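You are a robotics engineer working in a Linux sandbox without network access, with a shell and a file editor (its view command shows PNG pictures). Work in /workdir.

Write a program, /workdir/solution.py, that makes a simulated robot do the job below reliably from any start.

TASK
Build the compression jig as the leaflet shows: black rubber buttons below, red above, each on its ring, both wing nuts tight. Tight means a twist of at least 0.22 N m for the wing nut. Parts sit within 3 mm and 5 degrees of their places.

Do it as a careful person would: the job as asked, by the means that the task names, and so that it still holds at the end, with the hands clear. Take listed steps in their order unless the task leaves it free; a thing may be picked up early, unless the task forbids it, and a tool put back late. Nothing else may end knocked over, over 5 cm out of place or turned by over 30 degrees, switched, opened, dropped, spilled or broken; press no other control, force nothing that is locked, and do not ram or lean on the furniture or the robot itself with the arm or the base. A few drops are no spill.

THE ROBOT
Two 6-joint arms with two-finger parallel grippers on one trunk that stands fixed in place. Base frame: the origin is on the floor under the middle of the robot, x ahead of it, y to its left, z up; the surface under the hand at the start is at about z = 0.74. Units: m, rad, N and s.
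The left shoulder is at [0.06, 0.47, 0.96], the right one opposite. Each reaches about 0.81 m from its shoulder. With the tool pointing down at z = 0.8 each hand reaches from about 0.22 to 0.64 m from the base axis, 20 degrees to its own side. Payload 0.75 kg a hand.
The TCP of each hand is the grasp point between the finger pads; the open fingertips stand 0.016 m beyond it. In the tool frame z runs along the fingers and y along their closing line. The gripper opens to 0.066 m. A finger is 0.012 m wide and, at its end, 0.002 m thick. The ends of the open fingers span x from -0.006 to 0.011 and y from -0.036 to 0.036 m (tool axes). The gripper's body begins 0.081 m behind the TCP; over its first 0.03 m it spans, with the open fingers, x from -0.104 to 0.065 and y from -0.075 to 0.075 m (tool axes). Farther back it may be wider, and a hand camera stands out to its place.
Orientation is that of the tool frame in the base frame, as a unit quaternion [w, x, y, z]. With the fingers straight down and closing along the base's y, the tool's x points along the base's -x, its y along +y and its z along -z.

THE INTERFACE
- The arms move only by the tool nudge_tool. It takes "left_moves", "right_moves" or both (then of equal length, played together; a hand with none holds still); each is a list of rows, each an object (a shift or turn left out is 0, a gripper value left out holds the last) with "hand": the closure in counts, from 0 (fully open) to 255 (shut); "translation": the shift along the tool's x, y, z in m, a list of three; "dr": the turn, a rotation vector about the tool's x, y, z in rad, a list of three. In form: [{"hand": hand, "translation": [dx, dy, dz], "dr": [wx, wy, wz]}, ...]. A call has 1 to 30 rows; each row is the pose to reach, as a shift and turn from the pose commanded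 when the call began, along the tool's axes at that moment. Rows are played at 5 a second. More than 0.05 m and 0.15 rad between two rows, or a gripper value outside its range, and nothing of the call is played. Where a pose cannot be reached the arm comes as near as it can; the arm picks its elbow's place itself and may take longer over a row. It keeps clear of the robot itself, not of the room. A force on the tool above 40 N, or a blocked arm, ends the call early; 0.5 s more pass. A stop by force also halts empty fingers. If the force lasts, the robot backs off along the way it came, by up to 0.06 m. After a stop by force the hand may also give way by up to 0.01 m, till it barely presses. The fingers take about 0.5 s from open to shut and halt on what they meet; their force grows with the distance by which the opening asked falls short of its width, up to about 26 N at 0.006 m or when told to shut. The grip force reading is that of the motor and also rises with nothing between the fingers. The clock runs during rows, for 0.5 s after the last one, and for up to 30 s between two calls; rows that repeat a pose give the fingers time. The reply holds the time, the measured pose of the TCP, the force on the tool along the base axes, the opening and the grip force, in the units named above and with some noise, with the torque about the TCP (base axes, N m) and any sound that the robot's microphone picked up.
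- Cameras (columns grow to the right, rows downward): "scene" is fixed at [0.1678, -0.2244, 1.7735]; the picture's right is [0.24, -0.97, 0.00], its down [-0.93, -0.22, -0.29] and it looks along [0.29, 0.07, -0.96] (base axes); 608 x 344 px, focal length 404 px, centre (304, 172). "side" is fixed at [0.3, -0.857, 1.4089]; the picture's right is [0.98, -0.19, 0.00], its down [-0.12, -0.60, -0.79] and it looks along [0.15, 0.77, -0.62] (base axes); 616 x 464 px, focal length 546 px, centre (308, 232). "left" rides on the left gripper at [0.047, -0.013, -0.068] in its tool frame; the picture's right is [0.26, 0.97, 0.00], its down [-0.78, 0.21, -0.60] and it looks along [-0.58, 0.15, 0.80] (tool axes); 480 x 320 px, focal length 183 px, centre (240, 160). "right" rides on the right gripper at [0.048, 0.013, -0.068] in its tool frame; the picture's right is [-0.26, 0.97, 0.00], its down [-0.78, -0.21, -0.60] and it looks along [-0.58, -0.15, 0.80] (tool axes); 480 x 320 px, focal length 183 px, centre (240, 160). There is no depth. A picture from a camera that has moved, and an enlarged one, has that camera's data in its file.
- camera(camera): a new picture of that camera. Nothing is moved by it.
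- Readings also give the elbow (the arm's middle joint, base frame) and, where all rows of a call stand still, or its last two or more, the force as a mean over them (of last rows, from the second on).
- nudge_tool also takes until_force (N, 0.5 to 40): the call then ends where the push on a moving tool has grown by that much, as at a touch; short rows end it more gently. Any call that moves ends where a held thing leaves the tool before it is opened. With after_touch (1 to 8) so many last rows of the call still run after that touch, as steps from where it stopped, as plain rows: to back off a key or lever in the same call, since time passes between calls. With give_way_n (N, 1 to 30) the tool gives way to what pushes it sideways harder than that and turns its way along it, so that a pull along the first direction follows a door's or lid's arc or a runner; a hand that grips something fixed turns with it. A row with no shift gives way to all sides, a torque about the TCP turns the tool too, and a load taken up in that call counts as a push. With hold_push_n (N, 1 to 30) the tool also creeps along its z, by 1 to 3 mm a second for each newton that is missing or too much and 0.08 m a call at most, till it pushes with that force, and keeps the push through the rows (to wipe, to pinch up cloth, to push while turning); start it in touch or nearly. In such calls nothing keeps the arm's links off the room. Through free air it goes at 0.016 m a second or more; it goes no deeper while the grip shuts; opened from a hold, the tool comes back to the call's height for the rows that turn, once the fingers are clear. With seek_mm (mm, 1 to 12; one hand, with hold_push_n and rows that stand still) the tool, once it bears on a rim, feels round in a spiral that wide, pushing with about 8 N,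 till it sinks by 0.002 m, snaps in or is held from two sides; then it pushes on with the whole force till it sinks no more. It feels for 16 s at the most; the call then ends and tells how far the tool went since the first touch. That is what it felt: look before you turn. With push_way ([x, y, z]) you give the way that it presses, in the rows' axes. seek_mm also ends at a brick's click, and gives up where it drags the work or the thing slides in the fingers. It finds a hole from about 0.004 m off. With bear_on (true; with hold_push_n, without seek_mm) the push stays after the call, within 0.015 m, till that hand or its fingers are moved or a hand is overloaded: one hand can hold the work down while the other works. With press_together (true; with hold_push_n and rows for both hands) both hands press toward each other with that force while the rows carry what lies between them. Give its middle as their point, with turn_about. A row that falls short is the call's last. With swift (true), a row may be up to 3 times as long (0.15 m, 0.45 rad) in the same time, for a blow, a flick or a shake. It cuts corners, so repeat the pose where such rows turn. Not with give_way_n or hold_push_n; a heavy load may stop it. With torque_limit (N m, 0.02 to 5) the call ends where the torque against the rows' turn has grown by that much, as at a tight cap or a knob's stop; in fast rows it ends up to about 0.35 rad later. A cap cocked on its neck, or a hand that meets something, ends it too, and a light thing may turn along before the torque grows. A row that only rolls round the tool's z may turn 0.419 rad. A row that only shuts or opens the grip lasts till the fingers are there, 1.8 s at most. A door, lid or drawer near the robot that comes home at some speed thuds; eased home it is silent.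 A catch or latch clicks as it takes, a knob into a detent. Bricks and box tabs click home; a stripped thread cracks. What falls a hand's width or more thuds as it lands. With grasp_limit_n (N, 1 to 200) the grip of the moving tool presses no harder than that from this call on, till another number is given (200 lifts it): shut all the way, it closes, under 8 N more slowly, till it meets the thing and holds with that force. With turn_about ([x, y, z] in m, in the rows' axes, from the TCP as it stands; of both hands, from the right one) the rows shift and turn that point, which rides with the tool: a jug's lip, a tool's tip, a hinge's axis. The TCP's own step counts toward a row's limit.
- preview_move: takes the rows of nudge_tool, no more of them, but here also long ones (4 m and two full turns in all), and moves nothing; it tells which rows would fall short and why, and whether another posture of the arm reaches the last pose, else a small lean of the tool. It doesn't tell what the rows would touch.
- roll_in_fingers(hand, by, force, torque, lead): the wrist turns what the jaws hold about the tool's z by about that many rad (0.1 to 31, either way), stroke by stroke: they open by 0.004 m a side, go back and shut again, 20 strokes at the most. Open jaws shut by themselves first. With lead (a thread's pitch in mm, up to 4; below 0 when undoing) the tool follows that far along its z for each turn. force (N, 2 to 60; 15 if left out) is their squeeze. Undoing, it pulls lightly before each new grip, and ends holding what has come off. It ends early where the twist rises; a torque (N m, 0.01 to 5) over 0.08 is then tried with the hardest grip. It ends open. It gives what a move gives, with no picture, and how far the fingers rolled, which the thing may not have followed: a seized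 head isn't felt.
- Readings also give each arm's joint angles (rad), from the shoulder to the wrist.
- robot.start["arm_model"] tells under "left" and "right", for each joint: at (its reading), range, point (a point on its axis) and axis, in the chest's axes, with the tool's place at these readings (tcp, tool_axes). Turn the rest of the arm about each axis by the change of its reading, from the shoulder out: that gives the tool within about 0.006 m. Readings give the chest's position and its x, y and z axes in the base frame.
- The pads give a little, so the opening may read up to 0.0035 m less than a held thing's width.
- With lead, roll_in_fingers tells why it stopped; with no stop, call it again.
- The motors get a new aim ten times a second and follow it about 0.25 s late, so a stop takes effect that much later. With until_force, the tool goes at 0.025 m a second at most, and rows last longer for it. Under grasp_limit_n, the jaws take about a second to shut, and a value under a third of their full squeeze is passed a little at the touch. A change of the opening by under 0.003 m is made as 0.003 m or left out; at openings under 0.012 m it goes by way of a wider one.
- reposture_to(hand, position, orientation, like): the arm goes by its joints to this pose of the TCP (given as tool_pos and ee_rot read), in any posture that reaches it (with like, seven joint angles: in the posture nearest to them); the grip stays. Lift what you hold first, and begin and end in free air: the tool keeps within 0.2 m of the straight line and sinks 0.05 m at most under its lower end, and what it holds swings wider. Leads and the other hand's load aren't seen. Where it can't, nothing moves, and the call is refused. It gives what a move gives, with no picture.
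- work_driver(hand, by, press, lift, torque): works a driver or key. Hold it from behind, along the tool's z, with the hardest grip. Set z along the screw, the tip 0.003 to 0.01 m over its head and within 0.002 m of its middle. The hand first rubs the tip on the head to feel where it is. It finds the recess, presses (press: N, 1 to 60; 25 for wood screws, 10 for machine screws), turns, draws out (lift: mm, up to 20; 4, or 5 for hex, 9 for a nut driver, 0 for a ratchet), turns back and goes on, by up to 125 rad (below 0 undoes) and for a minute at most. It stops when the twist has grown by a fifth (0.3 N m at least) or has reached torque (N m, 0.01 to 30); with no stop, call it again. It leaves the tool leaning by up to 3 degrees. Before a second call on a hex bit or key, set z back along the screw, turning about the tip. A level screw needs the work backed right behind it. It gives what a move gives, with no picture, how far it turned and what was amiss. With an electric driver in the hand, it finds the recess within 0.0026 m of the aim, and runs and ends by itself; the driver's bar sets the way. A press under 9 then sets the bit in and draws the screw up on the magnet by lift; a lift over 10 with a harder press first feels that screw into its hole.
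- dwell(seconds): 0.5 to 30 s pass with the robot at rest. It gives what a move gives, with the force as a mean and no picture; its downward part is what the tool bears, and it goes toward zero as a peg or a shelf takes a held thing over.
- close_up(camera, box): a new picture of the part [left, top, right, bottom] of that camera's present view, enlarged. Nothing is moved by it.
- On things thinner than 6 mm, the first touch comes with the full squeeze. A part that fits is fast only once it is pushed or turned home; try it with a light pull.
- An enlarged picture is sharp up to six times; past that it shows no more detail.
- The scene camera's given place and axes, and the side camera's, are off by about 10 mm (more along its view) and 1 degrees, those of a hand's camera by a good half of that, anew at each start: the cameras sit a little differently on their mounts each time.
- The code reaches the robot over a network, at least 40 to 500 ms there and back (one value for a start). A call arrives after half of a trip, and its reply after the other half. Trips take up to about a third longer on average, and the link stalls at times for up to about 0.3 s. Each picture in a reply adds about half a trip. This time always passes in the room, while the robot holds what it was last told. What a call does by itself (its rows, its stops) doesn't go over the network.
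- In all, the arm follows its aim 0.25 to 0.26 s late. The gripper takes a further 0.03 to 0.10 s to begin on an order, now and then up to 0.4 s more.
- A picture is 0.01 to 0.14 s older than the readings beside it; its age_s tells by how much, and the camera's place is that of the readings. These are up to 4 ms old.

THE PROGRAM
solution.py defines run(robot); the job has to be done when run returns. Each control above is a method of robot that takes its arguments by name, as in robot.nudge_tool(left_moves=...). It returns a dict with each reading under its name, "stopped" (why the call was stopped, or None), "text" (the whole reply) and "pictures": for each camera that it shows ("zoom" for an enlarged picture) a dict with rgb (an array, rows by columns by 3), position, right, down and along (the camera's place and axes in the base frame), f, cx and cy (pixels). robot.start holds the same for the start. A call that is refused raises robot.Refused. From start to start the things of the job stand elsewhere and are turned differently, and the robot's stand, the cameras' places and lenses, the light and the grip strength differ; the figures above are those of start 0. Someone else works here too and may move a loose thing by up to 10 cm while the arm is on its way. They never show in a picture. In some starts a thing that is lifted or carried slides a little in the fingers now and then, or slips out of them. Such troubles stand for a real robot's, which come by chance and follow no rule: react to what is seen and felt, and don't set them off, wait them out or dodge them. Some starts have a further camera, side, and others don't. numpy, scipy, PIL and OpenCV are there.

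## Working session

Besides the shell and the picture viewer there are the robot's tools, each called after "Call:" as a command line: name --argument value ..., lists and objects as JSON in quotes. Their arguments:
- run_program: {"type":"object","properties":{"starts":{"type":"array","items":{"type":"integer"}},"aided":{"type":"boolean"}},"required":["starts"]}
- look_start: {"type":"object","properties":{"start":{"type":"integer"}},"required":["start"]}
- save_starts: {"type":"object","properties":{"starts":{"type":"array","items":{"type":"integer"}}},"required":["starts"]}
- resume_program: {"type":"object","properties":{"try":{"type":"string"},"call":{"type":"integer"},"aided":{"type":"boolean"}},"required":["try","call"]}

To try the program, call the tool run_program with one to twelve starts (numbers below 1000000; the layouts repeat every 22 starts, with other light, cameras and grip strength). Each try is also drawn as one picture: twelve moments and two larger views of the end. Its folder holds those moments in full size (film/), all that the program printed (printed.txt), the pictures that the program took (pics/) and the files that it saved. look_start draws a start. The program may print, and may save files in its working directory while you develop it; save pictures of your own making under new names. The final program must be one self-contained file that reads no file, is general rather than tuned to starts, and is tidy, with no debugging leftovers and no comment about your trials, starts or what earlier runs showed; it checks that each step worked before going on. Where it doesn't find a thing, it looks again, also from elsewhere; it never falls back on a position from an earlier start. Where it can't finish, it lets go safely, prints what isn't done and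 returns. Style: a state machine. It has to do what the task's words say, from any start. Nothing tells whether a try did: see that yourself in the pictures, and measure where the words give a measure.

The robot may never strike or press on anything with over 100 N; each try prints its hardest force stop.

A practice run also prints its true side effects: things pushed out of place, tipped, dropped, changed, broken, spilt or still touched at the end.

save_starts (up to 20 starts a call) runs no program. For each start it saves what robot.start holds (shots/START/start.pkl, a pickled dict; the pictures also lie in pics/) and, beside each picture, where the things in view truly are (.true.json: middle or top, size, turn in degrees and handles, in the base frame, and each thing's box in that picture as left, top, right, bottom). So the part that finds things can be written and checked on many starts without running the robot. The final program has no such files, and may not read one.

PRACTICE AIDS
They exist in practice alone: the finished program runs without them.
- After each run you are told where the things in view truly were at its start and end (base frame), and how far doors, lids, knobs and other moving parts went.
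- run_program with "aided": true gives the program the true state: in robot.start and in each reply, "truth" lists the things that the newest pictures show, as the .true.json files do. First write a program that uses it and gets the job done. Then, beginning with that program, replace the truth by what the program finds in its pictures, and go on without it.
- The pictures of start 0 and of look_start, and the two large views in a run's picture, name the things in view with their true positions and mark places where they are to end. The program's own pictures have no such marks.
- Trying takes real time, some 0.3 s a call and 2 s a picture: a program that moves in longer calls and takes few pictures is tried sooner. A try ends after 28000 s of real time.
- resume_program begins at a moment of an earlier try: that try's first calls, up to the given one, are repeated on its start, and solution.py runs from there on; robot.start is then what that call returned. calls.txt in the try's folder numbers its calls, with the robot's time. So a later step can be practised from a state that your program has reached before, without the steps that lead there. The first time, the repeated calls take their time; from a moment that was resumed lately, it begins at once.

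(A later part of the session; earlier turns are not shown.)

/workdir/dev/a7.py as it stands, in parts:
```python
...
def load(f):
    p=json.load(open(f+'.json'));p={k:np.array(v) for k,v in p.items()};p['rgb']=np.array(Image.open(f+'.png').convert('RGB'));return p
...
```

```bash
cd /workdir; cat dev/lib.py dev/t_plan.py dev/t_survey.py dev/v4.py dev/x4.py dev/x_nut.py dev/x_common.py; python - <<'E'
import pickle
s=pickle.load(open('shots/0/start.pkl','rb'))
print(s.keys())
for side in ('left','right'):
    m=s['arm_model'][side]
    print(type(m), m.keys() if isinstance(m,dict) else '')
    for j in m['joints']: print(j['range'])
E
```

```text
import glob,sys,pickle
sys.path.insert(0,'/workdir/dev')
for _f in sorted(glob.glob('/workdir/src/*.py')): exec(compile(open(_f).read(),_f,'exec'))
from plot import plot,grid
np.set_printoptions(precision=2,suppress=True,linewidth=170)
def mkview(v): return View(dict(rgb=v[0],f=v[2],cx=v[3][0]+.5,cy=v[3][1]+.5),v[1])
def draw(v,items,s=1.5,others=(),text=None,crop=None):
    im=cv2.resize(v.rgb,None,fx=s,fy=s,interpolation=cv2.INTER_CUBIC).copy()
    for (shape,T),c in zip(items,[(255,0,0),(0,200,0),(0,0,255),(255,0,255)]*9):
        for u in v.outline(shape,T,others,gap=4)[1]: cv2.circle(im,tuple(int(x) for x in (u+.5)*s),1,c,-1)
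    if text: cv2.putText(im,text,(4,14),0,.5,(255,0,255),1)
    return im
exec(open('/workdir/dev/lib.py').read())
import time
def fake_arm(side):
    a=Arm.__new__(Arm); a.side=side; a.chain=Chain(side); a.offsets=np.zeros(6); a.mount=NOMINAL_MOUNT[side]
    a.read=a.chain.inverse(pose([.4,-.2*a.chain.sign,.85],DOWN)); return a
arms=[fake_arm('left'),fake_arm('right')]
def move(b,route,cands,log):
    for n in range(5):
        opts=[(route.pick(t),t) for t in cands]; (c,arm,grip,tool),t=min(opts,key=lambda o:o[0][0])
        if arm is None: log.append('!!NOPICK %s %s'%(t.kind,[(x.place*1e3).round().tolist() for x in cands])); b.loose.remove(t); return False
        held=inv(tool)@t.pose; T,rest=route.put(arm,grip,held)
        log.append('%s%s%s%d>%d'%('' if n else t.kind[:2]+':',arm.side[0].upper(),'htaass'[route.grips.index(grip)] if t.kind=='nut' else '',round(np.arcsin(tool[2,0])/DEG),round(np.arcsin(T[2,0])/DEG))+('' if rest is None else '~')+('[%.0f]'%c if c>9 and not n else ''))
        if rest is None: b.loose.remove(t); return True
        t.pose=rest; cands=[t]
        if route.goal is None: return True
    log.append('!!LOOP'); b.loose.remove(t)
for s in sys.argv[1:]:
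    b=pickle.load(open(f'dev/bench{s}.pkl','rb')); rng=np.random.default_rng(0); log=[]; t0=time.time()
    for it in range(14):
        site=Site(arms,b)
        if site.shortfall(site.start)<=0: break
        for ends,shifts,states in site.plans(rng):
            h=site.stud_hold(arms,ends[0],shifts[0])
            if h: break
        else: log.append('!!NODRAG'); break
        way=site.in_the_way(states)
        if way:
            for t in way: move(b,Route(arms,b,t.kind,None,rng,[Thing('base',base_at(x)) for x in states]),[t],log)
            continue
        b.base.pose=base_at(dragged(site.start,ends[0],shifts[0],.17)); log.append('DRAG%d:%s%d %dmm'%(len(ends),h[0].side[0].upper(),round(lean_of(h[1])/DEG),norm(shifts[0])*1e3))
    log.append('@%s|'%(state_of(b.base.pose)*[1e3,1e3,57.3]).round()); t1=time.time()
    for seat in b.seats:
        move(b,Route(arms,b,seat.kind,b.base.pose@seat.pose,rng),[t for t in b.loose if t.kind==seat.kind],log); b.built.append(seat)
    print(s,'%.0f+%.0fs'%(t1-t0,time.time()-t1),' '.join(log),flush=True)
exec(open('/workdir/dev/lib.py').read())
import time
class Fake:
    def __init__(s,D): s.D=D; s.k=0
    def camera(s,camera): s.k=0; return dict(pictures=dict(scene=s.D['wide']))
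    def close_up(s,camera,box): s.k+=1; return dict(pictures=dict(zoom=s.D['tiles'][s.k-1]))
KIND=dict(brass='spacer',thick='washer',red='red',black='black',wing='nut',pressure='plate',compression='base')
def bench_of(f):
    D=pickle.load(open(f,'rb')); b=Bench(Fake(D)); b.survey()
    t=[t for t in D['truth'] if 'base' in t['name']][0]
    b.register(pose([*t['centre'][:2],BASE_TOP],spin(2,yaw_of(b.base.pose)-yaw_of(b.board.pose))))
    return b,D
if __name__=='__main__':
  for f in sorted(glob.glob('runs/01[67]_start*/data.pkl')):
    s=f.split('start')[1].split('/')[0]
    if len(sys.argv)>1 and s not in sys.argv[1:]: continue
    t0=time.time(); b,D=bench_of(f); out=[]; errs=[]
    for t in D['truth']:
        k=KIND[t['name'].split()[0]]
        if k=='base': continue
        c=[x for x in b.loose if x.kind==k]
        if not c: out.append(('MISS',k)); continue
        x=min(c,key=lambda x:norm(x.place-t['centre'])); e=(x.place-t['centre'])*1e3; tl=min(t['tilt'],180-t['tilt']); errs.append(e)
        if norm(e)>5 or abs(lean_of(x.pose)/DEG-tl)>12: out.append((k,t['centre'],t['tilt'],e.round(0).tolist(),round(lean_of(x.pose)/DEG)))
    L=b.fixtures[0]
    print(s,'%.1fs'%(time.time()-t0),len(b.loose),np.median(np.abs(errs),0).round(1),'leaf',(L.place[:2]*1e3).round(),round(yaw_of(L.pose)/DEG),'nuts',[((x.place[:2]*1e3).round().tolist(),round(lean_of(x.pose)/DEG)) for x in b.loose if x.kind=='nut'],out)
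    b.robot=None; pickle.dump(b,open(f'dev/bench{s}.pkl','wb'))
exec(open('/workdir/dev/lib.py').read())
def camof(p): return pose(p['position'], proper(np.array([p[k] for k in ('right','down','along')]).T))
D=pickle.load(open('runs/016_start0/data.pkl','rb'))
v=View(D['side'],camof(D['side']))
def hit(v,u,z): r=v.ray(np.array(u,float)); return v.eye+r*(z-v.eye[2])/r[2]
a,b=hit(v,(378,175),.742),hit(v,(487,293),.742); print(a,b,norm(a-b))
n=unit(np.cross(UP,a-b)); n*=np.sign(n[0])
for p,u in ((a,(445,60)),(b,(590,144))):
    r=least_squares(lambda x:v.pixels(p+n*x[0]+UP*x[1])-u,[.1,.2]); print(r.x*1e3,np.arctan2(*r.x)/DEG,r.fun)
# fingers
for s in (0,2,3,9,11,18):
    D=pickle.load(open(f'runs/016_start{s}/data.pkl','rb'))
    for h in ('left','right'):
        S=[]
        for side,w,read,p in D['fingers']:
            if side==h: S.append((View(p,NOMINAL_MOUNT[h]),finger_shapes(w)[0],()))
        tip=pose(FINGERTIP)
        S=[(v,Shape([],lines=[(a-FINGERTIP,b-FINGERTIP) for a,b in sh.lines]),o) for v,sh,o in S]
        G=[shifted(tip,S[1][0].camera[:3,2]*d*MM) for d in (-9,-6,-3,0,3,6,9)]
        R=S[1][0].search(S[1][1],G,.016,level=False,shrink=2)
        F=max((Fit(S,T,[.01]*3+[.012]*3,anchor=tip,reaches=(10,6,4,3,2,2)) for _,T in R[:3]),key=lambda F:F.support)
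        C=np.linalg.inv(F.information+np.diag(1/np.array([.01]*3+[.012]*3)**2))
        print(s,h,[round(x[0],2) for x in R[:3]],difference(F.pose,tip)*[1e3,1e3,1e3,57,57,57],round(F.support,2),F.count,np.sqrt(np.diag(C))*[1e3,1e3,1e3,57,57,57])
        if s in(2,18): globals().setdefault('ims',[]).append(draw(S[1][0],[(S[1][1],F.pose)],1.2))
cv2.imwrite('pics/m.png',np.vstack([np.hstack(ims[:2]),np.hstack(ims[2:])])[...,::-1])
def run(robot):
    A = {h: Arm(robot, h) for h in ('left', 'right')}; cal5(A)
    a = A['right']; a.slack.state[:] = np.array([[.4, 0, 6.5], [-1.5, 2.79, 15.7], [-.9, 4.15, 7.9], [.7, 26, 3.2], [-2.8, 15, 2], [0, 0, 3]]) * 1e-3
    a.repose(a.q)
    def go(T, **k):
        q = a.chain.inverse(T); assert a.reaches(q), q
        a.follow([q], **k)
    def tr(): return brief([t for t in robot.camera(camera='right')['truth'] if 'wing' in t['name'] or 'base' in t['name']])
    N = find_nut(a, np.array([.494, -.299, .762]), True)
    y = wrap(yaw_of(N) / DEG - 90, 180) + 90 - 180
    T = aimed([N[0, 3], N[1, 3], BOARD + .003 + .01505], wrap(yaw_of(N) / DEG - 60, 180) + 60) @ pose([-.0015, 0, 0])
    go(shifted(T, [0, 0, .03]), opening=.03); a.settle(shifted(T, [0, 0, .02]), within=.0007); a.move(T, pace=.007); a.settle(T, within=.0007)
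    print('w', a.grip(0, 1, grasp_limit_n=15)); H = inv(a.tool) @ N
    a.move(shifted(a.tool, [0, 0, .04])); H = in_hand(a, H)
    B = pose([.45, -.036, .766], spin(2, DEG)); stud = carry(B, [-.07, 0, .065])
    go(shifted(a.tool, [0, 0, .06])); go(aimed(stud + [0, 0, .035], 0)); a.settle(aimed(stud + [0, 0, .035], 0), within=.001)
    H = in_hand(a, H)
    def base(B):
        v = a.look(carry(B, [-.03, 0, .02]), .085); v.blockers.append((NUT, a.tool @ H))
        F = Fit([(v, SHAPES['base'], ())], v.search(SHAPES['base'], [B], .01)[0][1], [.005] * 3 + [.05] * 3); B = F.pose; shot(v, [(SHAPES['base'], B)], 'base'); print('base', show(B), F.support); return B
    B = base(B)
    def over(h):
        Nw = a.tool @ H; Nw = twisted(Nw, np.r_[0, 0, 0, np.cross(Nw[:3, 2], B[:3, 2])]); Nw[:3, 3] = carry(B, [-.07, 0, .075 + h]); return Nw @ inv(H)
    P = carry(H, [0, 0, -.01])
    a.move(over(.003)); a.settle(over(.003), P); B = base(B); a.settle(over(.003), P, within=.0006); print('hover', a.miss(over(0), P) * 1e3)
    for h in (-.003, -.009, -.018):
        a.move(over(h), pace=.003, free=False); print('down', h, a.miss(over(0), P) * 1e3, a.reading('wrist_force'))
    H = in_hand(a, H); print(tr())
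    def turn(by, dz, **k):
        c = a.tool @ P_; T0 = a.tool; n = int(abs(by) / .3) + 1
        Ts = np.array([pose(c[:3] + [0, 0, dz], rot_exp(-B[:3, 2] * by * i / n)) @ pose(-c[:3]) @ T0 for i in range(1, n + 1)])
        return a.follow(a.chain.inverse(Ts), free=False, **k)
    P_ = np.r_[P, 1]
    for k in range(16):
        turn(1.5 if k == 0 else PI, -.002, turn=.4); print('stroke', a.miss(over(0), P)[:3] * 1e3, a.reading('wrist_force'), a.reading('wrist_torque'), a.width, a.reply['stopped'], a.reply['time'], 'lag7 %.3f' % (a.aim[5] - a.read[5]))
        H1 = in_hand(a, H); Nw = a.tool @ H1; print('nut in base', carry(inv(B), Nw[:3, 3]) * 1e3); a.grip(.05, 1); print(tr())
        z = carry(inv(B), Nw[:3, 3])[2] - .01
        turn(-PI, 0, turn=.4); a.settle(pose(carry(B, [-.07, 0, z]) - a.tool[:3, :3] @ P, a.tool[:3, :3]), P, within=.001)
        a.grip(0, 1)
NUT = SHAPES['nut']; BOARD = .7535
def find_nut(a, p, upright=False):
    v = a.look(p, .042)
    if upright: G = [pose([p[0], p[1], BOARD + .01], spin(2, y * DEG)) for y in range(0, 180, 12)]
    else: G = [pose([p[0], p[1], BOARD + .008], spin(2, y * DEG) @ spin(0, PI / 2) @ spin(2, r * DEG)) for y in range(0, 360, 15) for r in (-17, 0, 17)]
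    F = max((Fit([(v, NUT, ())], T, [.005, .005, .001, .2, .2, .2], reaches=(12, 8, 5, 3, 2, 2)) for s, T in v.search(NUT, G, .03)[:4]), key=lambda F: F.support)
    shot(v, [(NUT, F.pose)], 'nut'); print('nut', show(F.pose), round(F.support, 2), 'roll', np.arcsin(F.pose[2, 0]) / DEG, a.reply['time'])
    return F.pose
def in_hand(a, guess):
    T0 = a.tool @ guess; v = a.look(T0[:3, 3], .026)
    G = [T0 @ pose(R=spin(0, p * DEG) @ spin(2, r * DEG)) for p in (-15, 0, 15) for r in (-17, 0, 17)]
    F = max((Fit([(v, NUT, ())], T, [.003] * 3 + [.2] * 3, reaches=(12, 8, 5, 3, 2, 2)) for s, T in v.search(NUT, G, .005, level=False)[:4]), key=lambda F: F.support)
    H = inv(a.tool) @ F.pose; shot(v, [(NUT, F.pose)], 'held'); print('held', show(H), 'guess', show(guess), round(F.support, 2), a.width)
    return H

def tip_grasp(N, lean, flip=0, follow=1.0, gap=.0005):
    u = unit(N[:3, 2] * [1, 1, 0]); yaw = np.arctan2(u[1], u[0])
    span = N[:3, 0] * np.sign(N[:3, 0] @ np.cross(UP, u))
    R = spin(2, yaw) @ spin(0, follow * np.arcsin(span[2])) @ spin(1, lean * DEG) @ spin(2, PI * flip) @ DOWN
    g = carry(N, [0, 0, .002]); x = 3.4 + 5 * np.clip(-R[2, 0] / .4, -1, 1)
    c = R @ np.array([x, 0, 15.05]) * MM; up = unit(np.cross(u, R[:, 1])); up *= np.sign(up[2])
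    T = pose(g - c, R)
    low = carry(T, np.array([[x, y, 15.05] for x in (-1.6, 8.4) for y in (-24, 24)]) * MM)[:, 2].min()
    return shifted(T, up * (BOARD + gap - low) / up[2])

import pickle, time
np.set_printoptions(precision=2, suppress=True, linewidth=170)
def cal5(arms):
    for h, off, m in (('left', [-.15,1.24,-1.61,-1.94,3.98,1.3], [3.25,-5.84,-7.47,.04,.02,-.3]), ('right', [1.77,1.24,-1.39,-7.83,3.25,-5.2], [-3.39,.27,-1.77,.53,-.89,.6])):
        a = arms[h]; a.offsets = np.array(off) * .01; m = np.array(m)
        if h == 'left': a.offsets[5] *= -1
        a.mount = pose(m[:3] * MM, rot_exp(m[3:] * .01)) @ NOMINAL_MOUNT[h]
def aimed(p, yaw=0, pitch=0, roll=0):
    return pose(p, spin(2, yaw * DEG) @ DOWN @ spin(1, pitch * DEG) @ spin(0, roll * DEG))
def truth(robot, name, cam='scene'):
    return [t for t in robot.camera(camera=cam)['truth'] if name in t['name']]
def brief(ts): return [(t['name'][:9], t['centre'], t['yaw'], t['tilt']) for t in ts]
N_SHOT = [0]
def shot(v, items, name=''):
    im = v.rgb.copy(); N_SHOT[0] += 1
    for (shape, T), c in zip(items, [(255,0,0),(0,200,0),(0,0,255),(255,0,255)] * 9):
        for u in v.outline(shape, T, gap=6)[1]: im[int(u[1] + .5), int(u[0] + .5)] = c; im[int(u[1] + .5), int(u[0] + 1.5)] = c
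    cv2.imwrite('s%03d_%s.png' % (N_SHOT[0], name), im[..., ::-1])
    pickle.dump((v.rgb, v.camera, v.f, v.centre, [b[1] for b in v.blockers], [T for _, T in items]), open('s%03d_%s.pkl' % (N_SHOT[0], name), 'wb'))
def show(T): return '%s z%s yaw %.1f' % (T[:3, 3] * 1e3, T[:3, 2], yaw_of(T) / DEG)
dict_keys(['stopped', 'text', 'time', 'left_tool_pos', 'left_ee_rot', 'left_wrist_force', 'left_wrist_torque', 'left_grip_width', 'left_finger_force', 'left_joint angles', 'left_elbow', 'right_tool_pos', 'right_ee_rot', 'right_wrist_force', 'right_wrist_torque', 'right_grip_width', 'right_finger_force', 'right_joint angles', 'right_elbow', 'chest position', 'chest axes', 'pictures', 'arm_model'])
<class 'dict'> dict_keys(['at', 'range', 'point', 'axis', 'slides', 'tcp', 'tool_axes'])Traceback (most recent call last):
  File "<stdin>", line 7, in <module>
KeyError: 'joints'
```

```bash
cd /workdir; python - <<'E'
import pickle,numpy as np
np.set_printoptions(precision=3,suppress=True,linewidth=170)
for st in (0,3):
  s=pickle.load(open(f'shots/{st}/start.pkl','rb'))
  for side in ('left','right'):
    m=s['arm_model'][side]
    print(np.array(m['range']).tolist(), np.array(m['point'])[0], s['chest position'])
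E
cat dev/x2.py dev/a7.py dev/b3.py dev/x6.py | cut -c1-220; ls runs | tail -30
```

```text
[[-3.05433, 3.05433], [-1.81514, 1.22173], [0.0, 0.0], [0.03491, 3.10669], [-3.05433, 3.05433], [-1.8326, 2.19911], [-3.05433, 3.05433]] [ 0.06   0.47  -0.048] [-0.0001, 0.0, 0.9597]
[[-3.05433, 3.05433], [-1.81514, 1.22173], [0.0, 0.0], [0.03491, 3.10669], [-3.05433, 3.05433], [-1.8326, 2.19911], [-3.05433, 3.05433]] [ 0.06  -0.47  -0.048] [-0.0001, 0.0, 0.9597]
[[-3.05433, 3.05433], [-1.81514, 1.22173], [0.0, 0.0], [0.03491, 3.10669], [-3.05433, 3.05433], [-1.8326, 2.19911], [-3.05433, 3.05433]] [ 0.06   0.47  -0.048] [0.0001, -0.0, 0.9602]
[[-3.05433, 3.05433], [-1.81514, 1.22173], [0.0, 0.0], [0.03491, 3.10669], [-3.05433, 3.05433], [-1.8326, 2.19911], [-3.05433, 3.05433]] [ 0.06  -0.47  -0.048] [0.0001, -0.0, 0.9602]
NUT = SHAPES['nut']; BOARD = .752
def find_nut(a, p, upright=False):
    v = a.look(p, .034)
    if upright: G = [pose([p[0], p[1], BOARD + .01], spin(2, y * DEG)) for y in range(0, 180, 12)]
    else: G = [pose([p[0], p[1], BOARD + .008], spin(2, y * DEG) @ spin(0, PI / 2) @ spin(2, r * DEG)) for y in range(0, 360, 15) for r in (-17, 0, 17)]
    F = max((Fit([(v, NUT, ())], T, [.005, .005, .001, .2, .2, .2], reaches=(12, 8, 5, 3, 2, 2)) for s, T in v.search(NUT, G, .02)[:4]), key=lambda F: F.support)
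    shot(v, [(NUT, F.pose)], 'nut'); print('nut', show(F.pose), round(F.support, 2), 'roll', np.arcsin(F.pose[2, 0]) / DEG, brief([t for t in a.robot.camera(camera=a.side)['truth'] if 'wing' in t['name']]))
    return F.pose
def in_hand(a, guess):
    T0 = a.tool @ guess; v = a.look(T0[:3, 3], .026)
    G = [T0 @ pose(R=spin(0, p * DEG) @ spin(2, r * DEG)) for p in (-15, 0, 15) for r in (-17, 0, 17)]
    F = max((Fit([(v, NUT, ())], T, [.003] * 3 + [.2] * 3, reaches=(12, 8, 5, 3, 2, 2)) for s, T in v.search(NUT, G, .005, level=False)[:4]), key=lambda F: F.support)
    H = inv(a.tool) @ F.pose; shot(v, [(NUT, F.pose)], 'held'); print('held', show(H), 'guess', show(guess), round(F.support, 2), a.width)
    return H
def tip_grasp(N, lean):
    u = unit(N[:3, 2] * [1, 1, 0]); yaw = np.arctan2(u[1], u[0]); out = []
    for flip in (0, 1):
        R = spin(2, yaw) @ spin(1, lean * DEG) @ spin(2, PI * flip) @ DOWN
        corners = np.array([[-1.6, 0, 15.05], [8.4, 0, 15.05]]) * MM @ R.T
        c = corners.mean(0) if abs(lean) < 10 else corners[corners[:, 2].argmin()]
        g = carry(N, [0, 0, .002]); out.append(pose(np.r_[g[:2], BOARD + .0012] - c, R))
    return out
def run(robot):
    A = {h: Arm(robot, h) for h in ('left', 'right')}; cal5(A)
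    l, a = A['left'], A['right']
    l.repose(l.chain.inverse(aimed([.25, .55, .98], 20)))
    a.repose(a.chain.inverse(aimed([.42, -.22, .92], 30)))
    def go(T, **k):
        q = a.chain.inverse(T); assert a.reaches(q), q
        a.follow([q])
    def pick(T):
        go(T @ pose([0, 0, -.05])); a.grip(.052, 1); a.move(T @ pose([0, 0, -.012])); a.settle(T @ pose([0, 0, -.012]), within=.0008)
        a.move(T, pace=.006, free=False); print('at', a.miss(T, FINGERTIP) * 1e3); print('w', a.grip(0, 5)); H = inv(a.tool) @ N
        a.move(shifted(a.tool, [0, 0, .03]), pace=.012); return in_hand(a, H)
    def put(T):
        go(shifted(T, [0, 0, .035])); a.move(shifted(T, [0, 0, .006])); a.move(shifted(T, [0, 0, -.004]), pace=.004, free=False); print('put', a.miss(T, FINGERTIP) * 1e3)
        in_hand(a, H); a.grip(.05, 4); a.move(a.tool @ pose([0, 0, -.05]))
    go(aimed([.50, -.125, .82], 0, -10)); N = find_nut(a, np.array([.515, -.114, .76]))
    T = tip_grasp(N, 0)[0]; H = pick(T)
    S = np.array([.46, -.30, BOARD + .008])
    R = spin(2, -115 * DEG) @ T[:3, :3]; T2 = pose(S - R @ H[:3, 3], R); put(T2)
    N = find_nut(a, S)
    T = [T for T in tip_grasp(N, 30) if (T[:3, 0] @ UP) > 0][0]; print(a.chain.inverse(T))
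    if not a.reaches(a.chain.inverse(T)): T = [T for T in tip_grasp(N, 30) if (T[:3, 0] @ UP) < 0][0]
    go(shifted(a.tool, [0, 0, .04])); go(shifted(T, [0, 0, .08])); H = pick(T); go(shifted(T, [0, 0, .08]))
    best = None
    for yaw in range(0, 360, 10):
        R = aimed(S, yaw, -42 if T[2, 0] > 0 else 38)[:3, :3]; Nw = pose(R=R) @ H; low = carry(Nw, NUT.corners)[:, 2].min()
        T2 = pose([S[0] - Nw[0, 3], S[1] - Nw[1, 3], BOARD - low], R); q = a.chain.inverse(T2)
        if a.reaches(q) and (best is None or abs(q - a.q).max() < best[0]): best = (abs(q - a.q).max(), T2)
    T2 = best[1]; print('rest tilt', lean_of(T2 @ H) / DEG, a.chain.inverse(T2)); go(shifted(T2, [0, 0, .08])); put(T2)
    go(aimed(S + [0, 0, .07], 0, 0)); N = find_nut(a, S, True)
    y = wrap(yaw_of(N) / DEG - 90, 180)
    T = aimed([N[0, 3], N[1, 3], BOARD + .003 + .01505], y + 90 - 180 * (y > 0)) @ pose([-.001, 0, 0])
    H = pick(T)
    # base
    B = pose([.453, -.033, .764], spin(2, DEG)); stud = carry(B, [-.07, 0, .065])
    go(shifted(a.tool, [0, 0, .09])); go(aimed(stud + [0, 0, .035], 0))
    H = in_hand(a, H)
    v = a.look(carry(B, [-.03, 0, .02]), .085); v.blockers.append((NUT, a.tool @ H))
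    F = Fit([(v, SHAPES['base'], ())], v.search(SHAPES['base'], [B], .01)[0][1], [.005] * 3 + [.05] * 3); B = F.pose; shot(v, [(SHAPES['base'], B)], 'base'); print('base', show(B), F.support)
    print('DONE')
from fit0 import *
from plot import *
import json
from PIL import Image
np.set_printoptions(precision=2,suppress=True,linewidth=160)
for h in('left','right'):
    M=[]
    for s in range(20):
        st=pickle.load(open(f'../shots/{s}/start.pkl','rb'));m=inv(read_T(st,h))@cam_T(st['pictures'][h]);M.append(m[:3].ravel())
    print(np.mean(M,0).reshape(3,4)*1e3,np.std(M,0)*1e3)
    A=[]
    for s in range(20):
        st=pickle.load(open(f'../shots/{s}/start.pkl','rb'));m=st['arm_model'][h];p=np.array(m['point']);u=p[3]-p[1]
        A.append([np.linalg.norm(u),np.linalg.norm(p[5]-p[3]),np.linalg.norm(m['tcp']-p[5]),np.arctan2(np.hypot(*u[:2]),u[2])-m['at'][1]])
    print(np.mean(A,0)*1e3,np.std(A,0)*1e3)
log,pics=pickle.load(open('/workdir/runs/007_start5/log.pkl','rb'))
M0=np.array([[-255.55,-775.77,-576.95,47.16],[966.79,-205.35,-152.12,12.82],[-.46,-596.67,802.49,-67.71],[0,0,0,1000]])/1e3
M=frame(np.array([-3.39,.27,-1.77])*.001,rexp(np.array([.53,-.89,.6])*.01))@M0
def back(uv,w,extra=0):
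    d=M[:3,:3]@np.array([(uv[0]-240)/183,(uv[1]-160)/183,1]);o=M[:3,3]
    # inner face of far finger: y=-(w/2+.1*(.015-z))
    t=(-(w/2+extra+.1*(.015-o[2]))-o[1])/(d[1]-.1*d[2]);return (o+d*t)*1e3
for uv in((885,838),(830,850),(790,880),(777,930),(790,990),(820,1020),(960,1020),(1030,1020)):
    print(uv,back(((uv[0]-768)/1.6,(uv[1]-512)/1.6),.0375))
def load(f):
    p=json.load(open(f+'.json'));p={k:np.array(v) for k,v in p.items()};p['rgb']=np.array(Image.open(f+'.png').convert('RGB'));return p
lg=pickle.load(open('/workdir/runs/004_start0/log.pkl','rb'));T=read_T([r for t,r in lg if t=='shut'][0],'right')
v=View(load('/workdir/runs/004_start0/pics/061_zoom'));im=cv2.resize(v.rgb,None,fx=2,fy=2,interpolation=cv2.INTER_CUBIC);im=(255*(im/255.)**.6).astype(np.uint8)
uv=lambda P:v.px(tr(inv(v.T)@T,np.array(P)*.001))
sh_=np.array([283,376])-uv([[3.5,0,15]])[0]
for x in range(-120,81,20):
    a,b=((uv([[x,0,20],[x,0,-140]])+sh_)*2).astype(int);cv2.line(im,tuple(a),tuple(b),(255,0,0) if x==0 else (0,200,255),1)
for z in range(20,-141,-20):
    a,b=((uv([[-120,0,z],[80,0,z]])+sh_)*2).astype(int);cv2.line(im,tuple(a),tuple(b),(255,0,0) if z==0 else (0,200,255),1)
grid([im[300:850,300:1050]],1,bgr=False)
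from lib import *
log=pickle.load(open('/workdir/dev/log5.pkl','rb'))
print(log[0].keys())
V=[]
for e in log:
    h=e['h'];v=View(e['zoom'],inv(e['T']));v.blockers=[(finger_shapes(.066)[1],v.camera@inv(NOMINAL_MOUNT[h]))];v.e=e;V.append(v)
def base(g):
    L,W,H,sx,sr,sh,tr,th,rs,rr=g
    return Shape([Block.box(L,W,-H,0)]+[Drum(sr,0,sh,x=s*sx) for s in(1,-1)],[((k*rs,0,0),rr,1) for k in(-1,0,1)]+[((s*sx,0,th),tr,0) for s in(1,-1)])
g=np.array([189,69.5,11.5,70,4,64,3,65,36,15.6]);Ts=[np.eye(4)]*len(V)
def cost(g,Ts):
    S=base(g);c=0
    for v,T in zip(V,Ts):
        _,px,n,d=v.outline(S,T,gap=2);e=norm(sample(v.log,px+n)-sample(v.log,px-n),axis=-1)
        l=2*np.maximum(np.minimum(sample(v.log,px+2*n).mean(-1),sample(v.log,px-2*n).mean(-1))-sample(v.log,px).mean(-1),0);e=np.where(d,l,e);c+=np.mean(e/(e+.25))
    return c
for it in range(7):
    S=base(g);F=[Fit([(v,S,())],T,[.005]*3+[.05]*3,reaches=(4,3,2)) for v,T in zip(V,Ts)];Ts=[f.pose for f in F]
    print(g,np.percentile([f.support for f in F],[0,50,100]))
    for j in (0,1,2,4,5,6,7,8,9):
        c=[]
        for d in(-.4,-.15,0,.15,.4):
            gg=g.copy();gg[j]+=d*(1 if it<3 else .3);c.append((cost(gg,Ts),tuple(gg)))
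        g=np.array(max(c)[1])
# scale from kinematics
for h in('left','right'):
    c=Chain(h);L=[(c.inverse(pose(v.e['zoom']['position'],proper(np.array([v.e['zoom'][k] for k in('right','down','along')]).T))@inv(NOMINAL_MOUNT[h])),inv(v.camera)@T) for v,T in zip(V,Ts) if v.e['h']==h]
    def res(x):
        B=pose([.453+x[0]*MM,-.033+x[1]*MM,.764],spin(2,(1+x[2])*DEG));out=[]
        for q,T in L:
            P=inv(c.forward(q+np.r_[x[3:8],0]*.01)@pose(x[8:11]*MM,rot_exp(x[11:14]*.01))@NOMINAL_MOUNT[h])@B
            out+=list((P[:3,3]-T[:3,3]*(1+x[14]*.01))*1e3)+list(rot_log(P[:3,:3]@T[:3,:3].T)/DEG*3)
        return np.r_[out,x[:3]*2,x[3:]*.05]
    s=least_squares(res,np.zeros(15),loss='soft_l1');print(h,s.x,s.fun[:6*len(L)].reshape(-1,6).std(0))
    print(s.fun[:6*len(L)].reshape(-1,6).T.round(1))
near=sorted(range(len(V)),key=lambda i:norm(V[i].eye)/V[i].f)
grid([draw(V[i],[(S,Ts[i])],1.5) for i in near[:2]],2,bgr=False)
def run(robot):
    A = {h: Arm(robot, h) for h in ('left', 'right')}; out = dict(tiles=[])
    for h, s in (('left', 1), ('right', -1)):
        a = A[h]; a.repose(a.chain.inverse(aimed([.20, .66 * s, .95], 50 * s)))
    r = robot.camera(camera='scene'); wide = r['pictures']['scene']; out['wide'] = wide; out['truth'] = r['truth']
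    C = pose(wide['position'], proper(np.array([wide[k] for k in ('right', 'down', 'along')]).T))
    p = [t for t in r['truth'] if 'plate' in t['name']]; cx = min(t['centre'][0] for t in p) - .025; cy = p[0]['centre'][1] - .23
    for x in (-.11, .11):
        for y in (-.3, 0, .3):
            out['tiles'].append(robot.close_up(camera='scene', box=zoom_box(wide, carry(inv(C), [cx + x, cy + y, .75]), .155))['pictures']['zoom'])
    pickle.dump(out, open('data.pkl', 'wb'))
006_start5
007_start5
008_start5
009_start5
010_start5
011_start5
012_start5
013_start5
014_start5
015_start5
016_start0
016_start11
016_start12
016_start18
016_start2
016_start3
016_start8
016_start9
017_start1
017_start10
017_start12
017_start15
017_start16
017_start19
017_start33
017_start4
017_start46
017_start6
017_start7
017_start8
```

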